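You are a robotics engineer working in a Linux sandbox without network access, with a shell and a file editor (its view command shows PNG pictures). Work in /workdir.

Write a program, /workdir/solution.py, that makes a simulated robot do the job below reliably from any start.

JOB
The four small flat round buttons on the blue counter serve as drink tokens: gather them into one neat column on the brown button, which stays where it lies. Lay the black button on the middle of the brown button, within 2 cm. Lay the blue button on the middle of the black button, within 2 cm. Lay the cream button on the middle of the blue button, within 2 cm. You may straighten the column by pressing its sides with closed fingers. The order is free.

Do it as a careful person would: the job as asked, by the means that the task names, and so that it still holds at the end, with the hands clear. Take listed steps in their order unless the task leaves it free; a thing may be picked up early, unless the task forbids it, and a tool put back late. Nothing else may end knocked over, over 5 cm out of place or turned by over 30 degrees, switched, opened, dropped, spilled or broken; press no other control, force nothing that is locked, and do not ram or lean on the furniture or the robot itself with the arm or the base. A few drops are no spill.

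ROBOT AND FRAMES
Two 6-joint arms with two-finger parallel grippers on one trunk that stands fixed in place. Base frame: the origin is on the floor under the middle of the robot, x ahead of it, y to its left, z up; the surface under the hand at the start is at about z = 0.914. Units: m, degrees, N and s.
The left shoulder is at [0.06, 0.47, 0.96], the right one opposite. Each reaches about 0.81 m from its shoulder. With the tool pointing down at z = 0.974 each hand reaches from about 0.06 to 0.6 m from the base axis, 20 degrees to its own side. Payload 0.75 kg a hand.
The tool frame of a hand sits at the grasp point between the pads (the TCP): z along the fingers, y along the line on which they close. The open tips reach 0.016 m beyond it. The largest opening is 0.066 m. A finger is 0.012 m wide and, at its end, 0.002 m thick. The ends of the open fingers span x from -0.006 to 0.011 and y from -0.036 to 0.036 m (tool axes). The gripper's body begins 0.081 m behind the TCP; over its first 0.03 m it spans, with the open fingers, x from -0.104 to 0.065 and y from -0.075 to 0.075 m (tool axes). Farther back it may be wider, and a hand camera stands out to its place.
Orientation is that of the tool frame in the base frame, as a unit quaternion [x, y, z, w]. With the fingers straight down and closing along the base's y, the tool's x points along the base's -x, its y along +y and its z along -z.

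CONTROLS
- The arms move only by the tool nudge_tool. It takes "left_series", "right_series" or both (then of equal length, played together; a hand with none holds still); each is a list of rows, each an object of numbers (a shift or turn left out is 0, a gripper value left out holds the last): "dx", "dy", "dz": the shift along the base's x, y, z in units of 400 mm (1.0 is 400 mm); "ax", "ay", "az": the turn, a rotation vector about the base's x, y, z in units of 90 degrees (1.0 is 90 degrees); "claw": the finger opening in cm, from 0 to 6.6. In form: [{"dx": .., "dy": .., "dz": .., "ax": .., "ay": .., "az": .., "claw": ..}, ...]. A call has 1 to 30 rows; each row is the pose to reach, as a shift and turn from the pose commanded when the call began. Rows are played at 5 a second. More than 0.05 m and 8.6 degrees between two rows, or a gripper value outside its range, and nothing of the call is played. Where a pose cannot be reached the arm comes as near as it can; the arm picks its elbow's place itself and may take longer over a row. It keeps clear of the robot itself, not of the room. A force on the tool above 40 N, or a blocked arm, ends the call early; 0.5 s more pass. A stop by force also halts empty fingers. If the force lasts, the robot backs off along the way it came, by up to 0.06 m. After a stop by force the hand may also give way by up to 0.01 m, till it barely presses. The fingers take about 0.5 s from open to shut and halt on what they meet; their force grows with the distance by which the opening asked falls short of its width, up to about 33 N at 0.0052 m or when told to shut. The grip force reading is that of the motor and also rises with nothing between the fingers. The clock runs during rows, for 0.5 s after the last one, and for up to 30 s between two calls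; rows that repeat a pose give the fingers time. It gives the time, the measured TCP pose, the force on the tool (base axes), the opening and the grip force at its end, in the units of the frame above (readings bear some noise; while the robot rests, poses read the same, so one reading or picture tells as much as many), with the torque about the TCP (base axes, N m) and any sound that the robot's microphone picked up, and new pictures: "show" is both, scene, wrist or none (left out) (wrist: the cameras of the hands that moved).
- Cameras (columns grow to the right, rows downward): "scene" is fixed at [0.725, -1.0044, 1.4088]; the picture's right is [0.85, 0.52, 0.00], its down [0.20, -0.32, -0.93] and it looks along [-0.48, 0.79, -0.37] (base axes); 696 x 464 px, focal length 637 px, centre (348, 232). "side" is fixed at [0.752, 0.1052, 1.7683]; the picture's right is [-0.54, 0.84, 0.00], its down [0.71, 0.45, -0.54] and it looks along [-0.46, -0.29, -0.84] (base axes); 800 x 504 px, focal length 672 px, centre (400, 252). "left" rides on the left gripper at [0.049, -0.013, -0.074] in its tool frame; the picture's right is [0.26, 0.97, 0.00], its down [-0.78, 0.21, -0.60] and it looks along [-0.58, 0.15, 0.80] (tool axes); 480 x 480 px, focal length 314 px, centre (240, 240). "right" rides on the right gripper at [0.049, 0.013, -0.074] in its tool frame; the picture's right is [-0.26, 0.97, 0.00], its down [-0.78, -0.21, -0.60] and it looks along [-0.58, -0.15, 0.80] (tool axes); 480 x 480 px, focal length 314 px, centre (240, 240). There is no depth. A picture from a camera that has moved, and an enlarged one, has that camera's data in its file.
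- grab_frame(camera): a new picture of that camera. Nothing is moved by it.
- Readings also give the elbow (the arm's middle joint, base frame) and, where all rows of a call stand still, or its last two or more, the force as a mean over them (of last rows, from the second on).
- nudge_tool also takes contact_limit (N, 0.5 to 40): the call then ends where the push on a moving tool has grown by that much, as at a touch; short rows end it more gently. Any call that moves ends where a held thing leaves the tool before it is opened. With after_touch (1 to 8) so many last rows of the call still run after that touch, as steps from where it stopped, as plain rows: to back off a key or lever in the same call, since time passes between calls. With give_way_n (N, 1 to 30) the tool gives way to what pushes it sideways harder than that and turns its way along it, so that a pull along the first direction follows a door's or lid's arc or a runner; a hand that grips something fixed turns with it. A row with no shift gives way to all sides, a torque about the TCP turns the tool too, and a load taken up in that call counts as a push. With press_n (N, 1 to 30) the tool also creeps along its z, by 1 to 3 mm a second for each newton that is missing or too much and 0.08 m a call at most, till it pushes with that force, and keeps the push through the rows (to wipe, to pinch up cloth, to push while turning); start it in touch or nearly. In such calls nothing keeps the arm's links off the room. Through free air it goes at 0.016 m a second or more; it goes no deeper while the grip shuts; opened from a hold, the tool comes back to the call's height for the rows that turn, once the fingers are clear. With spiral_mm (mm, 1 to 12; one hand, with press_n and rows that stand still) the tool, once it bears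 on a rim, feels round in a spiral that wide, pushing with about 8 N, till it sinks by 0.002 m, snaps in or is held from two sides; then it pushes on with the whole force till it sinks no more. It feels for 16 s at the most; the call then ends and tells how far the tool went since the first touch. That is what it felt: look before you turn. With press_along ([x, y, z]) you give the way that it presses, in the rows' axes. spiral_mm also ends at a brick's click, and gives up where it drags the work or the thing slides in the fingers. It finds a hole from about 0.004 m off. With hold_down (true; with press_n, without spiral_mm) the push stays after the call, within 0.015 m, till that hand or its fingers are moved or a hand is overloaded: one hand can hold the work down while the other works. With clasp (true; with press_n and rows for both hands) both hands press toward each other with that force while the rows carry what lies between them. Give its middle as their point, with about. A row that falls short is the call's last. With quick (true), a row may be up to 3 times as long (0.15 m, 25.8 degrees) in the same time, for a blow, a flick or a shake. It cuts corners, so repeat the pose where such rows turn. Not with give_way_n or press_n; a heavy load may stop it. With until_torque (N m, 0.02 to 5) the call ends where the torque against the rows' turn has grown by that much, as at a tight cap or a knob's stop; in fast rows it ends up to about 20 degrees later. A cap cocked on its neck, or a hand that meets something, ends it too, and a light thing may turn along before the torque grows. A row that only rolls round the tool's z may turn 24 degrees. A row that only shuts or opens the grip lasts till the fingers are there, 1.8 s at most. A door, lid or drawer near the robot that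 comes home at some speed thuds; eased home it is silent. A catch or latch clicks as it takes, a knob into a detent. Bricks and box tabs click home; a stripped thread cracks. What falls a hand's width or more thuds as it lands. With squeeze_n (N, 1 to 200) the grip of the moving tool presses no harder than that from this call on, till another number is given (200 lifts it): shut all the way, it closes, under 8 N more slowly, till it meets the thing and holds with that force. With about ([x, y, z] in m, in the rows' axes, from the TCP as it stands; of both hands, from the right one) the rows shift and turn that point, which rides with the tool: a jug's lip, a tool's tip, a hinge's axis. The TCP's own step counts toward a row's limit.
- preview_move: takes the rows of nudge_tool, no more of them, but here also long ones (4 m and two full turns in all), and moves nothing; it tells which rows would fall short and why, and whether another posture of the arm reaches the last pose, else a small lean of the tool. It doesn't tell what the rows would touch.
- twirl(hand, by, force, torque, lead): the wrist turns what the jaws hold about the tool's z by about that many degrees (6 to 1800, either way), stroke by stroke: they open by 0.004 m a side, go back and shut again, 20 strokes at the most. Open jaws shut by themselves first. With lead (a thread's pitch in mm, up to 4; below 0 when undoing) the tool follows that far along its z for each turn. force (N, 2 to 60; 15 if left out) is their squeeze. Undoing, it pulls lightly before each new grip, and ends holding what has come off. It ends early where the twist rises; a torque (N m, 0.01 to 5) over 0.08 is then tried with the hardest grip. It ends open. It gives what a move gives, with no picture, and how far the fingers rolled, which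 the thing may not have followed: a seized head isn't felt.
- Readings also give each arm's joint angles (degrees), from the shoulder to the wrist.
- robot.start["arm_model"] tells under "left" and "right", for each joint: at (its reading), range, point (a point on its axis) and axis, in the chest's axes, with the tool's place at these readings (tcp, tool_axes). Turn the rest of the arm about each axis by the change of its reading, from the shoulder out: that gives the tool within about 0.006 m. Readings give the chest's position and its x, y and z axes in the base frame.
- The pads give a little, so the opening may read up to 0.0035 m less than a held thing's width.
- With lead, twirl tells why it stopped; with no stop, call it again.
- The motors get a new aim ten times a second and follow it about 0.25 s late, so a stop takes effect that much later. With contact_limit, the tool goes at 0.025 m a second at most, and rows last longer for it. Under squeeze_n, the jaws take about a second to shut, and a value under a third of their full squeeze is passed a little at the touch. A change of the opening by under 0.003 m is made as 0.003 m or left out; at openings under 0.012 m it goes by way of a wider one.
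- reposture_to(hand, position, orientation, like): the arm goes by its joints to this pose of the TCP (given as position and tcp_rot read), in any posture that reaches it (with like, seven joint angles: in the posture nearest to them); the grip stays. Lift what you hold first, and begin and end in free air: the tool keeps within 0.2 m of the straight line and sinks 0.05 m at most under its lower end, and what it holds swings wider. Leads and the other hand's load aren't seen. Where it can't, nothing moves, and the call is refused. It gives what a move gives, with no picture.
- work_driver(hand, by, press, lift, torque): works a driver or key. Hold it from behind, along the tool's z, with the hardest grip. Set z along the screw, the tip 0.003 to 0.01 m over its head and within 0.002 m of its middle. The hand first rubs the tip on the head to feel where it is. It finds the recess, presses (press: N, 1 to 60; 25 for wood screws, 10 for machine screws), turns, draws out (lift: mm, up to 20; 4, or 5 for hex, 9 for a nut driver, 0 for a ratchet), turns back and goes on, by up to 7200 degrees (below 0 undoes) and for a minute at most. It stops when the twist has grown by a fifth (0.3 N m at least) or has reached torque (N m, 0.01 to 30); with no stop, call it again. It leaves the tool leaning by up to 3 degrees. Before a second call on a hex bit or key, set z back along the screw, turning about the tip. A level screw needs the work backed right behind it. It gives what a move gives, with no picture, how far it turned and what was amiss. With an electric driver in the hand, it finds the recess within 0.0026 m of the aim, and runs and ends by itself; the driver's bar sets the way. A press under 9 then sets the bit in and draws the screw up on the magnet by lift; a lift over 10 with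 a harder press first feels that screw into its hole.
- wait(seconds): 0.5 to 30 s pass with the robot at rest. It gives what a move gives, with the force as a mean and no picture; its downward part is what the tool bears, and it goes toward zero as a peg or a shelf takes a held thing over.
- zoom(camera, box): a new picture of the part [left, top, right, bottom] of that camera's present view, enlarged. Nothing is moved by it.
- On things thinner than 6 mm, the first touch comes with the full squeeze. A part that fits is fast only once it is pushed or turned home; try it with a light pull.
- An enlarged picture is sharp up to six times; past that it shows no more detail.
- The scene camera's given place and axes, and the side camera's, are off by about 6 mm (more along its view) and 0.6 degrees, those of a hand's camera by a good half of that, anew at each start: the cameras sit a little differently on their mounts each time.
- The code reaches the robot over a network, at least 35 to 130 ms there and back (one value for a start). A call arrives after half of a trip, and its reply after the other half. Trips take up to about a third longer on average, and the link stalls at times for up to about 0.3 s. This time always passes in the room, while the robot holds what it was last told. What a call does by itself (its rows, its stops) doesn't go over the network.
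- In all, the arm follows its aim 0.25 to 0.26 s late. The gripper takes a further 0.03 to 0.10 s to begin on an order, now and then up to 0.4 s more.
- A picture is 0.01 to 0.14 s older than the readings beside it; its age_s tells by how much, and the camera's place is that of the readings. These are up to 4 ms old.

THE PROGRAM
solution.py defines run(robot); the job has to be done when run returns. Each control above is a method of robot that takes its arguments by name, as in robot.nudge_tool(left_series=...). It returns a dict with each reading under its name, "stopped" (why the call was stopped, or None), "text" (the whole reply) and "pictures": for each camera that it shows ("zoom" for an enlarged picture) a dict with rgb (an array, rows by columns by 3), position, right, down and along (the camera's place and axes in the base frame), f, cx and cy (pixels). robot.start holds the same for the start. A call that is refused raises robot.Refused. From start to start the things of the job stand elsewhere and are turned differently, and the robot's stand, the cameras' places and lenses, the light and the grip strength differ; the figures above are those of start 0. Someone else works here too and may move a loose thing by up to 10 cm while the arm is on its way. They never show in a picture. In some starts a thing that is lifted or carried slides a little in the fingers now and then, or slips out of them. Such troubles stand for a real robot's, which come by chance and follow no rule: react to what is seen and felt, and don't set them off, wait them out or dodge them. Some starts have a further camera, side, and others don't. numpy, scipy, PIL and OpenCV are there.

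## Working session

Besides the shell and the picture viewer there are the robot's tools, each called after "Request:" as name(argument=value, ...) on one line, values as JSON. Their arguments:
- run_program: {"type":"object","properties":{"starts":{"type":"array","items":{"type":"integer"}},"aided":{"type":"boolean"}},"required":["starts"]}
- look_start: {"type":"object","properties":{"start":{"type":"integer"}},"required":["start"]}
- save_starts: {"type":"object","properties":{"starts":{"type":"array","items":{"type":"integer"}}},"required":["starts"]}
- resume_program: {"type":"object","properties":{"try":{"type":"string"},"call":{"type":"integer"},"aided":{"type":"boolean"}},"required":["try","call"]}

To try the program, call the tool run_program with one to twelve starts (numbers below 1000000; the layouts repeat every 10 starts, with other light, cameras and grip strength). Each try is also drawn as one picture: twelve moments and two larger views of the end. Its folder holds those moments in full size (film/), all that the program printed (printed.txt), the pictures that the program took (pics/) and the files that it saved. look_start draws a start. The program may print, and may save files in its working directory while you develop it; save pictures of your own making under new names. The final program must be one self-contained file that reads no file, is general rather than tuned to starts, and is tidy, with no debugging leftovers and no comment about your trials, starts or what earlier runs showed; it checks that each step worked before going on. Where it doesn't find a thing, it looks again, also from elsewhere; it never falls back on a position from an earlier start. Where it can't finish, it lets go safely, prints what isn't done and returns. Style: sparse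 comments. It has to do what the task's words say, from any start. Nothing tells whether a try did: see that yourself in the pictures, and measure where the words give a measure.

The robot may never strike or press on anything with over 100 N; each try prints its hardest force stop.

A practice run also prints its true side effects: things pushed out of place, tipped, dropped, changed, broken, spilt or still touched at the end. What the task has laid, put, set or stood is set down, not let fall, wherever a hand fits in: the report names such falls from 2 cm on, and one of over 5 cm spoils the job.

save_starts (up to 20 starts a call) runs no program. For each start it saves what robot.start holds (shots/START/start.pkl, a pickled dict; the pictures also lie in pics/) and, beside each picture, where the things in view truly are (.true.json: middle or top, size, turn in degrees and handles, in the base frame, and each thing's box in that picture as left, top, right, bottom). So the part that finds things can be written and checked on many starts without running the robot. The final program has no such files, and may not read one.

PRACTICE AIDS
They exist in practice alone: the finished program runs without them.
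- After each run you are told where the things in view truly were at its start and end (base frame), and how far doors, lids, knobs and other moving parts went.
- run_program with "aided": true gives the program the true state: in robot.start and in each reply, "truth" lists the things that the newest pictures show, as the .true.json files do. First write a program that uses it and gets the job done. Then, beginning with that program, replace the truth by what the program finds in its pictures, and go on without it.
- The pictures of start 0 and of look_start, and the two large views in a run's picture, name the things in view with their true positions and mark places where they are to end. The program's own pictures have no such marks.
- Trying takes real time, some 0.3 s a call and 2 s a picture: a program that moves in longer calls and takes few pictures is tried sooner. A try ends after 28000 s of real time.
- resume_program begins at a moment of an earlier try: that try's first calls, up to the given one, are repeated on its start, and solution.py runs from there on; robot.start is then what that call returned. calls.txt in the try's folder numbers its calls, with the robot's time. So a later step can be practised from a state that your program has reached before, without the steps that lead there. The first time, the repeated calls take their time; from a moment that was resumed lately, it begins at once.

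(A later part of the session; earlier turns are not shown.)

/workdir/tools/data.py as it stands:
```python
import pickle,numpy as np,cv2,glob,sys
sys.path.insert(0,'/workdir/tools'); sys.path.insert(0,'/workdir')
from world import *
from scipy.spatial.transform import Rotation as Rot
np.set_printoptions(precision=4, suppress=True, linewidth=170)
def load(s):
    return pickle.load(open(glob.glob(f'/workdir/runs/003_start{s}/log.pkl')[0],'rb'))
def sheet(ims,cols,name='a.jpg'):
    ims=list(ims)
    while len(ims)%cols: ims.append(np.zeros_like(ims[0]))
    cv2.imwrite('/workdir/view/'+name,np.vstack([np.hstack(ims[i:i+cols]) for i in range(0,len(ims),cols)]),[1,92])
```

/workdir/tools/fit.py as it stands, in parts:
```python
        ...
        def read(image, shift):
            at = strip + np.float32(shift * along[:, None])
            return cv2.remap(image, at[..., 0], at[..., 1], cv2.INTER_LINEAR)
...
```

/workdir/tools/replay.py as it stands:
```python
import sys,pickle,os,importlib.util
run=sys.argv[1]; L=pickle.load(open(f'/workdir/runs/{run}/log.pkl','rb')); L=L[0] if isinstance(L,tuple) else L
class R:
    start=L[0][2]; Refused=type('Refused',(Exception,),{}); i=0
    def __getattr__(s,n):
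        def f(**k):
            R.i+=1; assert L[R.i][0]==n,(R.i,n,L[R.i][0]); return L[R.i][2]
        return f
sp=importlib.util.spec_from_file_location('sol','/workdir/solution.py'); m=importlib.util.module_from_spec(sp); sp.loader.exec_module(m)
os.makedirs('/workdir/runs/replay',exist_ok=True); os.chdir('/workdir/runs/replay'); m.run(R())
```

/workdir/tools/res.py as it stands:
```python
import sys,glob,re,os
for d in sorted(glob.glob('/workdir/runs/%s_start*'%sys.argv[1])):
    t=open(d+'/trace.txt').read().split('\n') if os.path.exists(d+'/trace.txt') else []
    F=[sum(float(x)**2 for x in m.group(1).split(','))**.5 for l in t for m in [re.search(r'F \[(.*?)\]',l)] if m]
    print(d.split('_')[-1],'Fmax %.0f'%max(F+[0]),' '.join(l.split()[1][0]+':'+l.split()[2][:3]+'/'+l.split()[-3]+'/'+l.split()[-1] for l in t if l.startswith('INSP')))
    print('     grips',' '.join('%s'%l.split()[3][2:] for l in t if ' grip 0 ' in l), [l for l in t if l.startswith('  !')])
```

Request:
run_program(starts=[31,32,33,34,35,36,37,38,39])

```text
start 31: the program ran to its end; ended at 298 s after 229 calls; force stops 0; side effects: none; picture: runs/005_start31/film.png
truly, at the start (base frame, m): coat button middle [0.422, -0.067, 0.916], turned 115.0 degrees; coat button middle [0.328, 0.046, 0.916], turned -85.0 degrees; coat button middle [0.406, 0.182, 0.916], turned 112.0 degrees; coat button middle [0.482, 0.074, 0.916], turned -122.0 degrees; egg middle [0.4, -0.24, 0.939], turned 90.0 degrees; egg dish middle [0.4, -0.24, 0.925], turned 90.0 degrees; soda maker sealing collar middle [0.613, -0.1, 1.208], slid to 0.0 (shut 0.0, open 0.008); slow cooker heat dial middle [0.503, 0.33, 0.966], turned to 210.0 degrees (shut 210.0, open 0.0); soda flask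 middle [0.625, -0.1, 1.063], turned 90.0 degrees; tea towel middle [0.391, 0.38, 0.917], its own corners [[0.486, 0.518, 0.915], [0.48, 0.519, 0.917], [0.48, 0.509, 0.918], [0.483, 0.507, 0.919]], 27% lying open; small measuring beaker middle [0.4, -0.38, 0.952], turned 90.0 degrees; soda maker gas button middle [0.65, -0.1, 1.313], slid to -0.0 (shut 0.0, open 0.011); slow cooker lid middle [0.633, 0.33, 1.119], turned -90.0 degrees; canning drawer middle [0.513, -0.172, 0.76], slid to 0.0 (shut 0.0, open 0.4); egg cooker start button middle [0.533, -0.388, 0.936], slid to -0.0 (shut 0.0, open 0.002); soda maker middle [0.68, -0.1, 1.104], turned -90.0 degrees
truly, at the end (base frame, m): coat button middle [0.327, 0.046, 0.92], turned 131.0 degrees; coat button middle [0.328, 0.046, 0.916], turned -85.0 degrees; coat button middle [0.327, 0.046, 0.924], turned 94.0 degrees; coat button middle [0.327, 0.046, 0.928], turned -136.0 degrees; small measuring beaker middle [0.4, -0.38, 0.952], turned 90.0 degrees; tea towel middle [0.391, 0.38, 0.917], its own corners [[0.486, 0.518, 0.915], [0.48, 0.519, 0.917], [0.48, 0.509, 0.918], [0.483, 0.507, 0.919]], 27% lying open; slow cooker heat dial middle [0.503, 0.33, 0.966], turned to 210.0 degrees (shut 210.0, open 0.0); snack bowl middle [0.39, -0.6, 0.94], turned 90.0 degrees; egg middle [0.4, -0.24, 0.939], turned 90.0 degrees; egg dish middle [0.4, -0.24, 0.925], turned 90.0 degrees; egg cooker start button middle [0.533, -0.388, 0.936], slid to -0.0 (shut 0.0, open 0.002); egg cooker lid middle [0.618, -0.4, 1.045], turned to -0.0 degrees (shut 0.0, open 100.0); slow cooker lid middle [0.633, 0.33, 1.119], turned -90.0 degrees; slow cooker middle [0.633, 0.33, 1.004], turned -90.0 degrees; egg cooker middle [0.626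, -0.4, 0.956], turned -90.0 degrees; cup of popcorn kernels middle [0.4, -0.79, 0.949], turned 90.0 degrees
truly, parts that move: soda maker sealing collar slides from 0 (shut) to 8 (open) mm: 0 at the start, 0 to 0 on the way, 0 at the end; slow cooker heat dial turns from 210 (shut) to 0 (open) degrees: 210 at the start, 210 to 210 on the way, 210 at the end; soda maker gas button slides from 0 (shut) to 11 (open) mm: -0 at the start, -0 to -0 on the way, -0 at the end; canning drawer slides from 0 (shut) to 400 (open) mm: 0 at the start, 0 to 0 on the way, 0 at the end; egg cooker start button slides from 0 (shut) to 2 (open) mm: -0 at the start, -0 to -0 on the way, -0 at the end; egg cooker lid turns from 0 (shut) to 100 (open) degrees: -0 at the start, -0 to -0 on the way, -0 at the end; linen top drawer slides from 0 (shut) to 400 (open) mm: -0 at the start, -0 to -0 on the way, -0 at the end
Looking again: the fingers missed the black button.
Done: the black, blue and cream buttons stand on the brown one.
calls 230 cpu 84

start 32: the program ran to its end; ended at 845 s after 567 calls; force stops 0; side effects: none; picture: runs/005_start32/film.png
truly, at the start (base frame, m): coat button middle [0.417, -0.065, 0.916], turned 77.0 degrees; coat button middle [0.388, 0.065, 0.916], turned -16.0 degrees; coat button middle [0.463, 0.137, 0.916], turned 102.0 degrees; coat button middle [0.479, 0.004, 0.916], turned -156.0 degrees; egg middle [0.4, -0.24, 0.939], turned 90.0 degrees; egg dish middle [0.4, -0.24, 0.925], turned 90.0 degrees; tea towel middle [0.391, 0.38, 0.917], its own corners [[0.486, 0.518, 0.915], [0.48, 0.519, 0.917], [0.48, 0.509, 0.918], [0.483, 0.507, 0.919]], 27% lying open; slow cooker heat dial middle [0.503, 0.33,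 0.966], turned to 210.0 degrees (shut 210.0, open 0.0); soda flask middle [0.625, -0.1, 1.063], turned 90.0 degrees; small measuring beaker middle [0.4, -0.38, 0.952], turned 90.0 degrees; soda maker sealing collar middle [0.613, -0.1, 1.208], slid to 0.0 (shut 0.0, open 0.008); canning drawer middle [0.513, -0.172, 0.76], slid to 0.0 (shut 0.0, open 0.4); slow cooker lid middle [0.633, 0.33, 1.119], turned -90.0 degrees; slow cooker middle [0.633, 0.33, 1.004], turned -90.0 degrees; linen top drawer middle [0.513, 0.311, 0.76], slid to -0.0 (shut 0.0, open 0.4); soda maker middle [0.68, -0.1, 1.104], turned -90.0 degrees
truly, at the end (base frame, m): coat button middle [0.374, 0.062, 0.919], turned 101.0 degrees; coat button middle [0.389, 0.061, 0.916], turned -15.0 degrees; coat button middle [0.362, 0.076, 0.919], turned 101.0 degrees; coat button middle [0.479, 0.004, 0.916], turned -156.0 degrees; small measuring beaker middle [0.4, -0.38, 0.952], turned 90.0 degrees; tea towel middle [0.391, 0.38, 0.917], its own corners [[0.486, 0.518, 0.915], [0.48, 0.519, 0.917], [0.48, 0.509, 0.918], [0.483, 0.507, 0.919]], 27% lying open; snack bowl middle [0.39, -0.6, 0.94], turned 90.0 degrees; egg middle [0.4, -0.24, 0.939], turned 90.0 degrees; slow cooker heat dial middle [0.503, 0.33, 0.966], turned to 210.0 degrees (shut 210.0, open 0.0); egg dish middle [0.4, -0.24, 0.925], turned 90.0 degrees; egg cooker start button middle [0.533, -0.388, 0.936], slid to -0.0 (shut 0.0, open 0.002); egg cooker lid middle [0.618, -0.4, 1.045], turned to -0.0 degrees (shut 0.0, open 100.0); slow cooker lid middle [0.633, 0.33, 1.119], turned -90.0 degrees; egg cooker middle [0.626, -0.4, 0.956], turned -90.0 degrees; slow cooker middle [0.633, 0.33, 1.004], turned -90.0 degrees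; cup of popcorn kernels middle [0.4, -0.79, 0.949], turned 90.0 degrees
truly, parts that move: slow cooker heat dial turns from 210 (shut) to 0 (open) degrees: 210 at the start, 210 to 210 on the way, 210 at the end; soda maker sealing collar slides from 0 (shut) to 8 (open) mm: 0 at the start, 0 to 0 on the way, 0 at the end; canning drawer slides from 0 (shut) to 400 (open) mm: 0 at the start, 0 to 0 on the way, 0 at the end; linen top drawer slides from 0 (shut) to 400 (open) mm: -0 at the start, -0 to -0 on the way, -0 at the end; soda maker gas button slides from 0 (shut) to 11 (open) mm: -0 at the start, -0 to -0 on the way, -0 at the end; egg cooker lid turns from 0 (shut) to 100 (open) degrees: -0 at the start, -0 to -0 on the way, -0 at the end; egg cooker start button slides from 0 (shut) to 2 (open) mm: -0 at the start, -0 to -0 on the way, -0 at the end
Looking again: the fingers missed the black button.
Looking again: the fingers missed the black button.
Looking again: the fingers missed the black button.
Looking again: the fingers missed the black button.
Looking again: the black button has moved.
Looking again: the fingers missed the black button.
Looking again: the fingers missed the blue button.
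Looking again: the blue button is not where it was.
Looking again: the black button is not where it was.
Looking again: the black button is not where it was.
Looking again: the black button is not where it was.
Looking again: the black button is not where it was.
Looking again: the black button is not where it was.
Looking again: the black button is not where it was.
Not done: these buttons are not on the column: blue, cream
calls 568 cpu 309

start 33: the program ran to its end; ended at 264 s after 196 calls; force stops 0; side effects: none; picture: runs/005_start33/film.png
truly, at the start (base frame, m): coat button middle [0.45, -0.135, 0.916], turned -105.0 degrees; coat button middle [0.312, 0.023, 0.916], turned -74.0 degrees; coat button middle [0.438, 0.106, 0.916], turned 167.0 degrees; coat button middle [0.468, 0.004, 0.916], turned -111.0 degrees; egg middle [0.4, -0.24, 0.939], turned 90.0 degrees; egg dish middle [0.4, -0.24, 0.925], turned 90.0 degrees; small measuring beaker middle [0.4, -0.38, 0.952], turned 90.0 degrees; slow cooker heat dial middle [0.503, 0.33, 0.966], turned to 210.0 degrees (shut 210.0, open 0.0); soda flask middle [0.625, -0.1, 1.063], turned 90.0 degrees; tea towel middle [0.391, 0.38, 0.917], its own corners [[0.486, 0.518, 0.915], [0.48, 0.519, 0.917], [0.48, 0.509, 0.918], [0.483, 0.507, 0.919]], 27% lying open; soda maker sealing collar middle [0.613, -0.1, 1.208], slid to 0.0 (shut 0.0, open 0.008); egg cooker start button middle [0.533, -0.388, 0.936], slid to -0.0 (shut 0.0, open 0.002); canning drawer middle [0.513, -0.172, 0.76], slid to 0.0 (shut 0.0, open 0.4); slow cooker lid middle [0.633, 0.33, 1.119], turned -90.0 degrees; egg cooker lid middle [0.618, -0.4, 1.045], turned to -0.0 degrees (shut 0.0, open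 100.0); slow cooker middle [0.633, 0.33, 1.004], turned -90.0 degrees
truly, at the end (base frame, m): coat button middle [0.312, 0.021, 0.92], turned -92.0 degrees; coat button middle [0.312, 0.023, 0.916], turned -74.0 degrees; coat button middle [0.312, 0.023, 0.924], turned 144.0 degrees; coat button middle [0.312, 0.024, 0.928], turned -125.0 degrees; small measuring beaker middle [0.4, -0.38, 0.952], turned 90.0 degrees; tea towel middle [0.391, 0.38, 0.917], its own corners [[0.486, 0.518, 0.915], [0.48, 0.519, 0.917], [0.48, 0.509, 0.918], [0.483, 0.507, 0.919]], 27% lying open; snack bowl middle [0.39, -0.6, 0.94], turned 90.0 degrees; egg middle [0.4, -0.24, 0.939], turned 90.0 degrees; slow cooker heat dial middle [0.503, 0.33, 0.966], turned to 210.0 degrees (shut 210.0, open 0.0); egg dish middle [0.4, -0.24, 0.925], turned 90.0 degrees; egg cooker start button middle [0.533, -0.388, 0.936], slid to -0.0 (shut 0.0, open 0.002); egg cooker lid middle [0.618, -0.4, 1.045], turned to -0.0 degrees (shut 0.0, open 100.0); slow cooker lid middle [0.633, 0.33, 1.119], turned -90.0 degrees; egg cooker middle [0.626, -0.4, 0.956], turned -90.0 degrees; slow cooker middle [0.633, 0.33, 1.004], turned -90.0 degrees; cup of popcorn kernels middle [0.4, -0.79, 0.949], turned 90.0 degrees
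truly, parts that move: slow cooker heat dial turns from 210 (shut) to 0 (open) degrees: 210 at the start, 210 to 210 on the way, 210 at the end; soda maker sealing collar slides from 0 (shut) to 8 (open) mm: 0 at the start, 0 to 0 on the way, 0 at the end; egg cooker start button slides from 0 (shut) to 2 (open) mm: -0 at the start, -0 to -0 on the way, -0 at the end; canning drawer slides from 0 (shut) to 400 (open) mm: 0 at the start, 0 to 0 on the way, 0 at the end; egg cooker lid turns from 0 (shut) to 100 (open) degrees: -0 at the start, -0 to -0 on the way, -0 at the end; linen top drawer slides from 0 (shut) to 400 (open) mm: -0 at the start, -0 to -0 on the way, -0 at the end
Done: the black, blue and cream buttons stand on the brown one.
calls 197 cpu 77

start 34: the program ran to its end; ended at 293 s after 215 calls; force stops 0; side effects: none; picture: runs/005_start34/film.png
truly, at the start (base frame, m): coat button middle [0.456, 0.003, 0.916], turned -133.0 degrees; coat button middle [0.422, 0.12, 0.916], turned 130.0 degrees; coat button middle [0.481, 0.231, 0.916], turned 28.0 degrees; coat button middle [0.576, 0.122, 0.916], turned -61.0 degrees; egg middle [0.4, -0.14, 0.939], turned 90.0 degrees; egg dish middle [0.4, -0.14, 0.925], turned 90.0 degrees; small measuring beaker middle [0.4, -0.28, 0.952], turned 90.0 degrees; soda flask middle [0.625, 0.0, 1.063], turned 90.0 degrees; egg cooker start button middle [0.533, -0.288, 0.936], slid to -0.0 (shut 0.0, open 0.002); slow cooker heat dial middle [0.503, 0.43, 0.966], turned to 210.0 degrees (shut 210.0, open 0.0); soda maker sealing collar middle [0.613, 0.0, 1.208], slid to 0.0 (shut 0.0, open 0.008); tea towel middle [0.391, 0.48, 0.917], its own corners [[0.486, 0.618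, 0.915], [0.48, 0.619, 0.917], [0.48, 0.609, 0.918], [0.483, 0.607, 0.919]], 27% lying open; canning drawer middle [0.513, -0.072, 0.76], slid to 0.0 (shut 0.0, open 0.4); egg cooker lid middle [0.618, -0.3, 1.045], turned to -0.0 degrees (shut 0.0, open 100.0); slow cooker lid middle [0.633, 0.43, 1.119], turned -90.0 degrees; egg cooker middle [0.626, -0.3, 0.956], turned -90.0 degrees
truly, at the end (base frame, m): coat button middle [0.421, 0.121, 0.92], turned -124.0 degrees; coat button middle [0.422, 0.12, 0.916], turned 130.0 degrees; coat button middle [0.42, 0.121, 0.924], turned -21.0 degrees; coat button middle [0.42, 0.121, 0.928], turned -64.0 degrees; snack bowl middle [0.39, -0.5, 0.94], turned 90.0 degrees; small measuring beaker middle [0.4, -0.28, 0.952], turned 90.0 degrees; tea towel middle [0.391, 0.48, 0.917], its own corners [[0.486, 0.618, 0.915], [0.48, 0.619, 0.917], [0.48, 0.609, 0.918], [0.483, 0.607, 0.919]], 27% lying open; slow cooker heat dial middle [0.503, 0.43, 0.966], turned to 210.0 degrees (shut 210.0, open 0.0); cup of popcorn kernels middle [0.4, -0.69, 0.949], turned 90.0 degrees; egg cooker start button middle [0.533, -0.288, 0.936], slid to -0.0 (shut 0.0, open 0.002); egg middle [0.4, -0.14, 0.939], turned 90.0 degrees; slow cooker lid middle [0.633, 0.43, 1.119], turned -90.0 degrees; egg dish middle [0.4, -0.14, 0.925], turned 90.0 degrees; egg cooker lid middle [0.618, -0.3, 1.045], turned to -0.0 degrees (shut 0.0, open 100.0); slow cooker middle [0.633, 0.43, 1.004], turned -90.0 degrees; egg cooker middle [0.626, -0.3, 0.956], turned -90.0 degrees
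truly, parts that move: egg cooker start button slides from 0 (shut) to 2 (open) mm: -0 at the start, -0 to -0 on the way, -0 at the end; slow cooker heat dial turns from 210 (shut) to 0 (open) degrees: 210 at the start, 210 to 210 on the way, 210 at the end; soda maker sealing collar slides from 0 (shut) to 8 (open) mm: 0 at the start, 0 to 0 on the way, 0 at the end; canning drawer slides from 0 (shut) to 400 (open) mm: 0 at the start, 0 to 0 on the way, 0 at the end; egg cooker lid turns from 0 (shut) to 100 (open) degrees: -0 at the start, -0 to -0 on the way, -0 at the end; linen top drawer slides from 0 (shut) to 400 (open) mm: -0 at the start, -0 to -0 on the way, -0 at the end; soda maker gas button slides from 0 (shut) to 11 (open) mm: -0 at the start, -0 to -0 on the way, -0 at the end
Looking again: the fingers missed the blue button.
Done: the black, blue and cream buttons stand on the brown one.
calls 216 cpu 83

start 35: the program ran to its end; ended at 297 s after 242 calls; force stops 0; side effects: none; picture: runs/005_start35/film.png
truly, at the start (base frame, m): coat button middle [0.465, -0.097, 0.916], turned 79.0 degrees; coat button middle [0.397, -0.028, 0.916], turned -36.0 degrees; coat button middle [0.456, 0.102, 0.916], turned -59.0 degrees; coat button middle [0.489, -0.022, 0.916], turned 146.0 degrees; snack bowl middle [0.39, -0.7, 0.94], turned 90.0 degrees; tea towel middle [0.391, 0.28, 0.917], its own corners [[0.485, 0.418, 0.915], [0.48, 0.419, 0.917], [0.48, 0.409, 0.918], [0.483, 0.408, 0.919]], 27% lying open; cup of popcorn kernels middle [0.4, -0.89, 0.949], turned 90.0 degrees; slow cooker heat dial middle [0.503, 0.23, 0.966], turned to 210.0 degrees (shut 210.0, open 0.0); small measuring beaker middle [0.4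, -0.48, 0.952], turned 90.0 degrees; slow cooker lid middle [0.633, 0.23, 1.119], turned -90.0 degrees; slow cooker middle [0.633, 0.23, 1.004], turned -90.0 degrees; egg cooker start button middle [0.533, -0.488, 0.936], slid to -0.0 (shut 0.0, open 0.002); tub drawer middle [0.513, -0.755, 0.76], slid to 0.0 (shut 0.0, open 0.4); linen top drawer middle [0.513, 0.211, 0.76], slid to -0.0 (shut 0.0, open 0.4); egg middle [0.67, -0.751, 0.948], turned -161.0 degrees; egg cooker lid middle [0.618, -0.5, 1.045], turned to -0.0 degrees (shut 0.0, open 100.0)
truly, at the end (base frame, m): coat button middle [0.393, -0.024, 0.92], turned 79.0 degrees; coat button middle [0.397, -0.027, 0.916], turned -36.0 degrees; coat button middle [0.395, -0.024, 0.924], turned -61.0 degrees; coat button middle [0.394, -0.024, 0.928], turned 154.0 degrees; small measuring beaker middle [0.4, -0.48, 0.952], turned 90.0 degrees; egg middle [0.4, -0.34, 0.939], turned 90.0 degrees; egg dish middle [0.4, -0.34, 0.925], turned 90.0 degrees; tea towel middle [0.391, 0.28, 0.917], its own corners [[0.485, 0.418, 0.915], [0.48, 0.419, 0.917], [0.48, 0.409, 0.918], [0.483, 0.408, 0.919]], 27% lying open; egg cooker start button middle [0.533, -0.488, 0.936], slid to -0.0 (shut 0.0, open 0.002); slow cooker heat dial middle [0.503, 0.23, 0.966], turned to 210.0 degrees (shut 210.0, open 0.0); egg cooker lid middle [0.618, -0.5, 1.045], turned to -0.0 degrees (shut 0.0, open 100.0); snack bowl middle [0.39, -0.7, 0.94], turned 90.0 degrees; egg cooker middle [0.626, -0.5, 0.956], turned -90.0 degrees; slow cooker lid middle [0.633, 0.23, 1.119], turned -90.0 degrees; soda maker sealing collar middle [0.613, -0.2, 1.208], slid to 0.0 (shut 0.0, open 0.008); soda flask middle [0.625, -0.2, 1.063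], turned 90.0 degrees
truly, parts that move: slow cooker heat dial turns from 210 (shut) to 0 (open) degrees: 210 at the start, 210 to 210 on the way, 210 at the end; egg cooker start button slides from 0 (shut) to 2 (open) mm: -0 at the start, -0 to -0 on the way, -0 at the end; tub drawer slides from 0 (shut) to 400 (open) mm: 0 at the start, 0 to 0 on the way, 0 at the end; linen top drawer slides from 0 (shut) to 400 (open) mm: -0 at the start, -0 to -0 on the way, -0 at the end; egg cooker lid turns from 0 (shut) to 100 (open) degrees: -0 at the start, -0 to -0 on the way, -0 at the end; soda maker sealing collar slides from 0 (shut) to 8 (open) mm: 0 at the start, 0 to 0 on the way, 0 at the end; soda maker gas button slides from 0 (shut) to 11 (open) mm: -0 at the start, -0 to -0 on the way, -0 at the end; canning drawer slides from 0 (shut) to 400 (open) mm: 0 at the start, 0 to 0 on the way, 0 at the end
Looking again: the fingers missed the black button.
Done: the black, blue and cream buttons stand on the brown one.
calls 243 cpu 81

start 36: the program ran to its end; ended at 304 s after 226 calls; force stops 0; side effects: none; picture: runs/005_start36/film.png
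truly, at the start (base frame, m): coat button middle [0.47, -0.008, 0.916], turned -21.0 degrees; coat button middle [0.375, 0.033, 0.916], turned 145.0 degrees; coat button middle [0.463, 0.157, 0.916], turned -104.0 degrees; coat button middle [0.553, 0.089, 0.916], turned -107.0 degrees; snack bowl middle [0.39, -0.6, 0.94], turned 90.0 degrees; cup of popcorn kernels middle [0.4, -0.79, 0.949], turned 90.0 degrees; slow cooker heat dial middle [0.503, 0.33, 0.966], turned to 210.0 degrees (shut 210.0, open 0.0); tea towel middle [0.391, 0.38, 0.917], its own corners [[0.486, 0.518, 0.915], [0.48, 0.519, 0.917], [0.48, 0.509, 0.918], [0.483, 0.507, 0.919]], 27% lying open; small measuring beaker middle [0.4, -0.38, 0.952], turned 90.0 degrees; egg middle [0.669, -0.651, 0.948], turned -161.0 degrees; big popcorn bowl middle [0.462, -0.98, 0.974], turned 90.0 degrees; tub drawer middle [0.513, -0.655, 0.76], slid to 0.0 (shut 0.0, open 0.4); egg middle [0.703, -0.657, 0.981], turned -42.0 degrees; egg cooker start button middle [0.533, -0.388, 0.936], slid to -0.0 (shut 0.0, open 0.002); egg middle [0.702, -0.68, 0.949], turned 89.0 degrees; egg middle [0.7, -0.618, 0.954], turned -33.0 degrees
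truly, at the end (base frame, m): coat button middle [0.375, 0.034, 0.92], turned -7.0 degrees; coat button middle [0.375, 0.033, 0.916], turned 145.0 degrees; coat button middle [0.375, 0.034, 0.924], turned -152.0 degrees; coat button middle [0.373, 0.035, 0.928], turned -173.0 degrees; small measuring beaker middle [0.4, -0.38, 0.952], turned 90.0 degrees; tea towel middle [0.391, 0.38, 0.917], its own corners [[0.486, 0.518, 0.915], [0.48, 0.519, 0.917], [0.48, 0.509, 0.918], [0.483, 0.507, 0.919]], 27% lying open; slow cooker heat dial middle [0.503, 0.33, 0.966], turned to 210.0 degrees (shut 210.0, open 0.0); snack bowl middle [0.39, -0.6, 0.94], turned 90.0 degrees; egg middle [0.4, -0.24, 0.939], turned 90.0 degrees; egg dish middle [0.4, -0.24, 0.925], turned 90.0 degrees; egg cooker start button middle [0.533, -0.388, 0.936], slid to -0.0 (shut 0.0, open 0.002); egg cooker lid middle [0.618, -0.4, 1.045], turned to -0.0 degrees (shut 0.0, open 100.0); slow cooker lid middle [0.633, 0.33, 1.119], turned -90.0 degrees; slow cooker middle [0.633, 0.33, 1.004], turned -90.0 degrees; egg cooker middle [0.626, -0.4, 0.956], turned -90.0 degrees; cup of popcorn kernels middle [0.4, -0.79, 0.949], turned 90.0 degrees
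truly, parts that move: slow cooker heat dial turns from 210 (shut) to 0 (open) degrees: 210 at the start, 210 to 210 on the way, 210 at the end; tub drawer slides from 0 (shut) to 400 (open) mm: 0 at the start, 0 to 0 on the way, 0 at the end; egg cooker start button slides from 0 (shut) to 2 (open) mm: -0 at the start, -0 to -0 on the way, -0 at the end; egg cooker lid turns from 0 (shut) to 100 (open) degrees: -0 at the start, -0 to -0 on the way, -0 at the end; soda maker sealing collar slides from 0 (shut) to 8 (open) mm: 0 at the start, 0 to 0 on the way, 0 at the end; soda maker gas button slides from 0 (shut) to 11 (open) mm: -0 at the start, -0 to -0 on the way, -0 at the end; canning drawer slides from 0 (shut) to 400 (open) mm: 0 at the start, 0 to 0 on the way, 0 at the end; linen top drawer slides from 0 (shut) to 400 (open) mm: -0 at the start, -0 to -0 on the way, -0 at the end
Looking again: the fingers missed the blue button.
Done: the black, blue and cream buttons stand on the brown one.
calls 227 cpu 84

start 37: the program ran to its end; ended at 707 s after 430 calls; force stops 0; side effects: none; picture: runs/005_start37/film.png
truly, at the start (base frame, m): coat button middle [0.5, -0.26, 0.916], turned -25.0 degrees; coat button middle [0.315, -0.144, 0.916], turned -11.0 degrees; coat button middle [0.406, -0.001, 0.916], turned -126.0 degrees; coat button middle [0.576, -0.171, 0.916], turned 18.0 degrees; tea towel middle [0.391, 0.18, 0.917], its own corners [[0.486, 0.318, 0.915], [0.48, 0.319, 0.917], [0.48, 0.309, 0.918], [0.483, 0.307, 0.919]], 27% lying open; slow cooker heat dial middle [0.503, 0.13, 0.966], turned to 210.0 degrees (shut 210.0, open 0.0); egg middle [0.4, -0.44, 0.939], turned 90.0 degrees; egg dish middle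 [0.4, -0.44, 0.925], turned 90.0 degrees; soda maker sealing collar middle [0.613, -0.3, 1.208], slid to 0.0 (shut 0.0, open 0.008); soda flask middle [0.625, -0.3, 1.063], turned 90.0 degrees; slow cooker lid middle [0.633, 0.13, 1.119], turned -90.0 degrees; small measuring beaker middle [0.4, -0.58, 0.952], turned 90.0 degrees; slow cooker middle [0.633, 0.13, 1.004], turned -90.0 degrees; soda maker gas button middle [0.65, -0.3, 1.313], slid to -0.0 (shut 0.0, open 0.011); linen top drawer middle [0.513, 0.111, 0.76], slid to -0.0 (shut 0.0, open 0.4); soda maker middle [0.68, -0.3, 1.104], turned -90.0 degrees
truly, at the end (base frame, m): coat button middle [0.314, -0.143, 0.92], turned -27.0 degrees; coat button middle [0.315, -0.144, 0.916], turned -11.0 degrees; coat button middle [0.307, -0.148, 0.924], turned -113.0 degrees; coat button middle [0.576, -0.171, 0.916], turned 18.0 degrees; egg middle [0.4, -0.44, 0.939], turned 90.0 degrees; egg dish middle [0.4, -0.44, 0.925], turned 90.0 degrees; small measuring beaker middle [0.4, -0.58, 0.952], turned 90.0 degrees; tea towel middle [0.391, 0.18, 0.917], its own corners [[0.486, 0.318, 0.915], [0.48, 0.319, 0.917], [0.48, 0.309, 0.918], [0.483, 0.307, 0.919]], 27% lying open; egg cooker start button middle [0.533, -0.588, 0.936], slid to -0.0 (shut 0.0, open 0.002); soda maker sealing collar middle [0.613, -0.3, 1.208], slid to 0.0 (shut 0.0, open 0.008); soda flask middle [0.625, -0.3, 1.063], turned 90.0 degrees; egg cooker lid middle [0.618, -0.6, 1.045], turned to -0.0 degrees (shut 0.0, open 100.0); slow cooker heat dial middle [0.503, 0.13, 0.966], turned to 210.0 degrees (shut 210.0, open 0.0); egg cooker middle [0.626, -0.6, 0.956], turned -90.0 degrees; soda maker gas button middle [0.65, -0.3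, 1.313], slid to -0.0 (shut 0.0, open 0.011); canning drawer middle [0.513, -0.372, 0.76], slid to 0.0 (shut 0.0, open 0.4)
truly, parts that move: slow cooker heat dial turns from 210 (shut) to 0 (open) degrees: 210 at the start, 210 to 210 on the way, 210 at the end; soda maker sealing collar slides from 0 (shut) to 8 (open) mm: 0 at the start, 0 to 0 on the way, 0 at the end; soda maker gas button slides from 0 (shut) to 11 (open) mm: -0 at the start, -0 to -0 on the way, -0 at the end; linen top drawer slides from 0 (shut) to 400 (open) mm: -0 at the start, -0 to -0 on the way, -0 at the end; egg cooker lid turns from 0 (shut) to 100 (open) degrees: -0 at the start, -0 to -0 on the way, -0 at the end; canning drawer slides from 0 (shut) to 400 (open) mm: 0 at the start, 0 to 0 on the way, 0 at the end; egg cooker start button slides from 0 (shut) to 2 (open) mm: -0 at the start, -0 to -0 on the way, -0 at the end; linen middle drawer slides from 0 (shut) to 400 (open) mm: -0 at the start, -0 to -0 on the way, -0 at the end
Looking again: the fingers missed the black button.
Looking again: the blue button does not lie on the middle of the black one.
Looking again: the black button is not where it was.
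Looking again: the black button is not where it was.
Looking again: the black button is not where it was.
Looking again: the black button is not where it was.
Looking again: the black button is not where it was.
Looking again: the black button is not where it was.
Looking again: the black button is not where it was.
Not done: these buttons are not on the column: blue, cream
calls 431 cpu 300

start 38: the program ran to its end; ended at 367 s after 293 calls; force stops 0; side effects: none; picture: runs/005_start38/film.png
truly, at the start (base frame, m): coat button middle [0.427, 0.002, 0.916], turned 14.0 degrees; coat button middle [0.38, 0.178, 0.916], turned 52.0 degrees; coat button middle [0.479, 0.197, 0.916], turned 118.0 degrees; coat button middle [0.516, 0.103, 0.916], turned 36.0 degrees; cup of popcorn kernels middle [0.4, -0.69, 0.949], turned 90.0 degrees; snack bowl middle [0.39, -0.5, 0.94], turned 90.0 degrees; big popcorn bowl middle [0.462, -0.88, 0.974], turned 90.0 degrees; slow cooker heat dial middle [0.503, 0.43, 0.966], turned to 210.0 degrees (shut 210.0, open 0.0); tea towel middle [0.391, 0.48, 0.917], its own corners [[0.486, 0.618, 0.915], [0.48, 0.619, 0.917], [0.48, 0.609, 0.918], [0.483, 0.607, 0.919]], 27% lying open; egg middle [0.669, -0.551, 0.948], turned -161.0 degrees; tub drawer middle [0.513, -0.555, 0.76], slid to 0.0 (shut 0.0, open 0.4); egg middle [0.703, -0.557, 0.981], turned -42.0 degrees; egg middle [0.702, -0.58, 0.949], turned 89.0 degrees; cereal bowl middle [0.7, -0.55, 0.948], turned 90.0 degrees; slow cooker lid middle [0.633, 0.43, 1.119], turned -90.0 degrees; egg middle [0.7, -0.518, 0.954], turned -33.0 degrees
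truly, at the end (base frame, m): coat button middle [0.376, 0.181, 0.92], turned 11.0 degrees; coat button middle [0.377, 0.181, 0.916], turned 53.0 degrees; coat button middle [0.376, 0.181, 0.924], turned 112.0 degrees; coat button middle [0.376, 0.181, 0.928], turned 10.0 degrees; snack bowl middle [0.39, -0.5, 0.94], turned 90.0 degrees; tea towel middle [0.391, 0.48, 0.917], its own corners [[0.486, 0.618, 0.915], [0.48, 0.619, 0.917], [0.48, 0.609, 0.918], [0.483, 0.607, 0.919]], 27% lying open; small measuring beaker middle [0.4, -0.28, 0.952], turned 90.0 degrees; slow cooker heat dial middle [0.503, 0.43, 0.966], turned to 210.0 degrees (shut 210.0, open 0.0); cup of popcorn kernels middle [0.4, -0.69, 0.949], turned 90.0 degrees; egg cooker start button middle [0.533, -0.288, 0.936], slid to -0.0 (shut 0.0, open 0.002); slow cooker lid middle [0.633, 0.43, 1.119], turned -90.0 degrees; egg middle [0.4, -0.14, 0.939], turned 90.0 degrees; egg dish middle [0.4, -0.14, 0.925], turned 90.0 degrees; egg cooker lid middle [0.618, -0.3, 1.045], turned to -0.0 degrees (shut 0.0, open 100.0); slow cooker middle [0.633, 0.43, 1.004], turned -90.0 degrees; egg cooker middle [0.626, -0.3, 0.956], turned -90.0 degrees
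truly, parts that move: slow cooker heat dial turns from 210 (shut) to 0 (open) degrees: 210 at the start, 210 to 210 on the way, 210 at the end; tub drawer slides from 0 (shut) to 400 (open) mm: 0 at the start, 0 to 0 on the way, 0 at the end; popcorn popper hood turns from 0 (shut) to 100 (open) degrees: -0 at the start, -0 to -0 on the way, -0 at the end; egg cooker start button slides from 0 (shut) to 2 (open) mm: -0 at the start, -0 to -0 on the way, -0 at the end; egg cooker lid turns from 0 (shut) to 100 (open) degrees: -0 at the start, -0 to -0 on the way, -0 at the end; soda maker sealing collar slides from 0 (shut) to 8 (open) mm: 0 at the start, 0 to 0 on the way, 0 at the end; soda maker gas button slides from 0 (shut) to 11 (open) mm: -0 at the start, -0 to -0 on the way, -0 at the end; linen top drawer slides from 0 (shut) to 400 (open) mm: -0 at the start, -0 to -0 on the way, -0 at the end
Looking again: the hand did not line up.
Looking again: the fingers missed the blue button.
Done: the black, blue and cream buttons stand on the brown one.
calls 294 cpu 102

start 39: the program ran to its end; ended at 802 s after 488 calls; force stops 0; side effects: none; picture: runs/005_start39/film.png
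truly, at the start (base frame, m): coat button middle [0.496, -0.177, 0.916], turned -56.0 degrees; coat button middle [0.448, 0.046, 0.916], turned 71.0 degrees; coat button middle [0.507, 0.134, 0.916], turned -46.0 degrees; coat button middle [0.542, -0.125, 0.916], turned 74.0 degrees; snack bowl middle [0.44, -0.65, 0.94], turned 90.0 degrees; cup of popcorn kernels middle [0.45, -0.84, 0.949], turned 90.0 degrees; tea towel middle [0.441, 0.33, 0.917], its own corners [[0.536, 0.468, 0.915], [0.53, 0.469, 0.917], [0.53, 0.459, 0.918], [0.533, 0.457, 0.919]], 27% lying open; small measuring beaker middle [0.45, -0.43, 0.952], turned 90.0 degrees; slow cooker heat dial middle [0.553, 0.28, 0.966], turned to 210.0 degrees (shut 210.0, open 0.0); big popcorn bowl middle [0.512, -1.03, 0.974], turned 90.0 degrees; tub drawer middle [0.563, -0.705, 0.76], slid to 0.0 (shut 0.0, open 0.4); egg cooker start button middle [0.583, -0.438, 0.936], slid to -0.0 (shut 0.0, open 0.002); egg middle [0.719, -0.701, 0.948], turned -161.0 degrees; egg middle [0.45, -0.29, 0.939], turned 90.0 degrees; egg dish middle [0.45, -0.29, 0.925], turned 90.0 degrees; egg middle [0.753, -0.707, 0.981], turned -42.0 degrees
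truly, at the end (base frame, m): coat button middle [0.44, 0.04, 0.92], turned -12.0 degrees; coat button middle [0.449, 0.048, 0.916], turned 71.0 degrees; coat button middle [0.443, 0.043, 0.924], turned -65.0 degrees; coat button middle [0.542, -0.125, 0.916], turned 74.0 degrees; small measuring beaker middle [0.45, -0.43, 0.952], turned 90.0 degrees; tea towel middle [0.441, 0.33, 0.917], its own corners [[0.536, 0.468, 0.915], [0.53, 0.469, 0.917], [0.53, 0.459, 0.918], [0.533, 0.457, 0.919]], 27% lying open; egg middle [0.45, -0.29, 0.939], turned 90.0 degrees; egg dish middle [0.45, -0.29, 0.925], turned 90.0 degrees; snack bowl middle [0.44, -0.65, 0.94], turned 90.0 degrees; egg cooker start button middle [0.583, -0.438, 0.936], slid to -0.0 (shut 0.0, open 0.002); egg cooker lid middle [0.668, -0.45, 1.045], turned to -0.0 degrees (shut 0.0, open 100.0); slow cooker lid middle [0.683, 0.28, 1.119], turned -90.0 degrees; egg cooker middle [0.676, -0.45, 0.956], turned -90.0 degrees
truly, parts that move: slow cooker heat dial turns from 210 (shut) to 0 (open) degrees: 210 at the start, 210 to 210 on the way, 210 at the end; tub drawer slides from 0 (shut) to 400 (open) mm: 0 at the start, 0 to 0 on the way, 0 at the end; egg cooker start button slides from 0 (shut) to 2 (open) mm: -0 at the start, -0 to -0 on the way, -0 at the end; egg cooker lid turns from 0 (shut) to 100 (open) degrees: -0 at the start, -0 to -0 on the way, -0 at the end; soda maker sealing collar slides from 0 (shut) to 8 (open) mm: 0 at the start, 0 to 0 on the way, 0 at the end; linen top drawer slides from 0 (shut) to 400 (open) mm: -0 at the start, -0 to -0 on the way, -0 at the end; canning drawer slides from 0 (shut) to 400 (open) mm: 0 at the start, 0 to 0 on the way, 0 at the end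; soda maker gas button slides from 0 (shut) to 11 (open) mm: -0 at the start, -0 to -0 on the way, -0 at the end
Looking again: the fingers missed the black button.
Looking again: the hand did not line up.
Looking again: the fingers missed the black button.
Looking again: the blue button does not lie on the middle of the black one.
Looking again: the black button is not where it was.
Looking again: the black button is not where it was.
Looking again: the black button is not where it was.
Looking again: the black button is not where it was.
Looking again: the black button is not where it was.
Looking again: the black button is not where it was.
Looking again: the black button is not where it was.
Not done: these buttons are not on the column: blue, cream
calls 489 cpu 310
```

```bash
cd /workdir && cp core.py tools/core_v1.py
python3 - <<'E'
import glob,re
for d in sorted(glob.glob('/workdir/runs/005_start*')):
    t=open(d+'/trace.txt').read().split('\n'); lean=None
    for i,l in enumerate(t):
        if l.startswith('INSP'): lean=l.split()[1][0]+' '+l.split()[2][:3]+' '+l.split()[-3]
        if ' grip 0 ' in l:
            m=t[i-1] if ' to ' in t[i-1] else t[i-2]; e=re.search(r'to \[(.*?)\] err \[(.*?)\].*F \[(.*?)\]',m); to,er,F=[list(map(float,e.group(k).split(','))) for k in(1,2,3)]
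            g=l.split(); p=list(map(float,g[4][1:-1].split(',')))
            print(d[-2:],g[0],lean,'z0 %.1f'%(to[2]+er[2]),'err',er,'Fz',F[2],'| w',g[3],'z1',p[2],'dxy %.1f %.1f'%(p[0]-to[0]-er[0],p[1]-to[1]-er[1]),'Fz',g[6].split(',')[2][:-1])
E
```

```text
31 62 r bla 20 z0 5.6 err [0.0, -0.5, -1.2] Fz 6.2 | w 0.0 z1 5.2 dxy 0.0 -0.3 Fz 4.5
31 91 r bla 20 z0 0.8 err [0.4, -0.9, -0.6] Fz 11.8 | w 0.0229 z1 0.6 dxy 3.6 -2.0 Fz 9.5
31 143 l blu 20 z0 0.2 err [-0.3, -0.7, 0.1] Fz 7.1 | w 0.0235 z1 -0.0 dxy -0.3 -0.2 Fz 6.2
31 200 l cre 20 z0 -0.1 err [-0.0, -0.1, -0.6] Fz 10.0 | w 0.0241 z1 0.1 dxy 0.5 0.5 Fz 1.9
32 60 r bla 30 z0 3.2 err [-0.4, 0.1, -0.0] Fz 5.9 | w 0.0 z1 1.9 dxy 0.2 -0.1 Fz 6.0
32 86 r bla 30 z0 3.7 err [-0.0, -0.8, -0.8] Fz 5.8 | w 0.0 z1 2.7 dxy 0.8 -0.7 Fz 1.1
32 114 r bla 30 z0 2.4 err [-1.0, -0.2, -1.5] Fz 5.4 | w 0.0 z1 2.6 dxy 0.0 -0.0 Fz 5.9
32 142 r bla 30 z0 2.5 err [-1.0, 1.4, -0.7] Fz 5.6 | w 0.0 z1 3.7 dxy 0.7 0.2 Fz 7.9
32 184 r bla 30 z0 2.7 err [-1.0, -1.1, -0.6] Fz 3.6 | w 0.0 z1 3.1 dxy 0.4 0.2 Fz 4.3
32 215 r bla 30 z0 0.2 err [2.1, 1.4, -1.5] Fz 9.1 | w 0.0236 z1 -0.1 dxy 3.4 -3.4 Fz 7.8
32 272 l blu 20 z0 5.6 err [-0.5, -1.1, -0.5] Fz 7.1 | w 0.0 z1 5.0 dxy -0.5 -0.5 Fz 5.0
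32 300 l blu 20 z0 -0.7 err [-0.3, 0.8, -1.4] Fz 6.8 | w 0.0238 z1 -0.9 dxy -0.7 -2.3 Fz 10.8
33 62 r bla 15 z0 1.1 err [0.4, -0.1, -0.1] Fz 5.4 | w 0.023 z1 0.5 dxy -0.4 0.6 Fz 5.3
33 118 l blu 20 z0 -0.4 err [0.5, 0.2, -0.3] Fz 10.4 | w 0.023 z1 -0.7 dxy 1.7 1.4 Fz 9.9
33 168 l cre 30 z0 0.6 err [-0.3, 0.7, -1.3] Fz 5.7 | w 0.023 z1 0.5 dxy 3.6 1.3 Fz 7.2
34 65 l bla 30 z0 0.1 err [0.3, 0.2, -0.6] Fz 9.1 | w 0.0243 z1 0.5 dxy 1.9 1.3 Fz 6.8
34 112 l blu 20 z0 5.4 err [-0.4, -0.5, -0.2] Fz 7.2 | w 0.0 z1 3.6 dxy 0.0 1.0 Fz 4.1
34 139 l blu 20 z0 0.5 err [0.4, 0.8, 0.1] Fz 6.7 | w 0.023 z1 -0.2 dxy -0.1 0.1 Fz 2.8
34 187 l cre 35 z0 0.9 err [-0.5, -0.5, -0.3] Fz 5.5 | w 0.023 z1 0.5 dxy 0.0 0.0 Fz 5.8
35 63 r bla 20 z0 3.9 err [-0.6, 0.6, -0.2] Fz 6.3 | w 0.0 z1 2.8 dxy -0.1 0.6 Fz 8.7
35 91 r bla 20 z0 1.5 err [0.3, -0.4, -0.3] Fz 6.0 | w 0.023 z1 1.0 dxy -0.1 -0.0 Fz 3.7
35 155 r blu 40 z0 -0.3 err [-0.0, 0.7, -0.5] Fz 4.8 | w 0.023 z1 -0.1 dxy 0.0 -0.4 Fz 1.3
35 208 r cre 30 z0 1.2 err [-1.3, 1.2, -0.4] Fz 5.6 | w 0.0245 z1 0.7 dxy 1.4 -0.5 Fz 8.3
36 64 r bla 30 z0 0.9 err [0.0, -0.6, 0.4] Fz 4.3 | w 0.0228 z1 0.6 dxy 0.5 0.8 Fz 5.4
36 123 l blu 20 z0 5.7 err [0.4, 0.0, -0.6] Fz 5.9 | w 0.0 z1 4.3 dxy -0.3 0.3 Fz 1.5
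36 149 l blu 20 z0 0.9 err [-0.5, 0.2, 0.1] Fz 6.0 | w 0.0243 z1 0.4 dxy -0.1 0.3 Fz 5.6
36 196 l cre 35 z0 1.5 err [0.4, -0.1, 0.1] Fz 4.9 | w 0.0228 z1 1.1 dxy 1.0 -0.4 Fz 7.1
37 62 r bla 20 z0 5.7 err [-0.6, 0.3, -0.5] Fz 5.6 | w 0.0 z1 4.5 dxy 0.1 -0.8 Fz 5.9
37 93 r bla 20 z0 0.6 err [-0.2, -0.3, -0.3] Fz 6.5 | w 0.0243 z1 0.5 dxy 0.1 0.5 Fz 8.2
37 150 r blu 20 z0 -1.6 err [-0.2, 0.8, 0.1] Fz 7.3 | w 0.0245 z1 -1.6 dxy 2.1 -0.9 Fz 11.0
38 71 l bla 25 z0 2.6 err [-0.0, 0.5, -1.5] Fz 5.2 | w 0.0227 z1 1.6 dxy 0.8 -1.3 Fz 8.2
38 139 l bla 25 z0 0.9 err [-0.3, -0.1, -0.1] Fz 8.6 | w 0.023 z1 1.0 dxy -0.2 -0.2 Fz 6.4
38 189 l blu 20 z0 4.8 err [0.6, 0.7, -0.5] Fz 7.3 | w 0.0 z1 4.2 dxy 0.2 0.3 Fz 6.4
38 215 l blu 20 z0 0.7 err [-0.5, -0.6, 0.3] Fz 5.8 | w 0.023 z1 0.5 dxy 0.4 0.1 Fz 7.8
38 265 l cre 20 z0 0.6 err [-0.5, 0.2, -1.0] Fz 8.7 | w 0.023 z1 0.7 dxy -0.5 -0.5 Fz 0.3
39 65 r bla 30 z0 2.9 err [-1.0, 0.6, -1.4] Fz 4.9 | w 0.0 z1 2.5 dxy -0.2 0.6 Fz 1.2
39 124 r bla 30 z0 4.3 err [0.5, 0.9, -1.6] Fz 6.9 | w 0.0 z1 4.9 dxy 0.4 0.7 Fz 8.0
39 153 r bla 30 z0 1.7 err [0.3, 0.9, -0.9] Fz 8.7 | w 0.0228 z1 1.9 dxy -1.4 1.9 Fz 7.4
39 208 l blu 30 z0 -0.2 err [0.7, 1.1, -0.2] Fz 3.7 | w 0.0228 z1 -0.1 dxy -0.6 -1.0 Fz 2.5
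```

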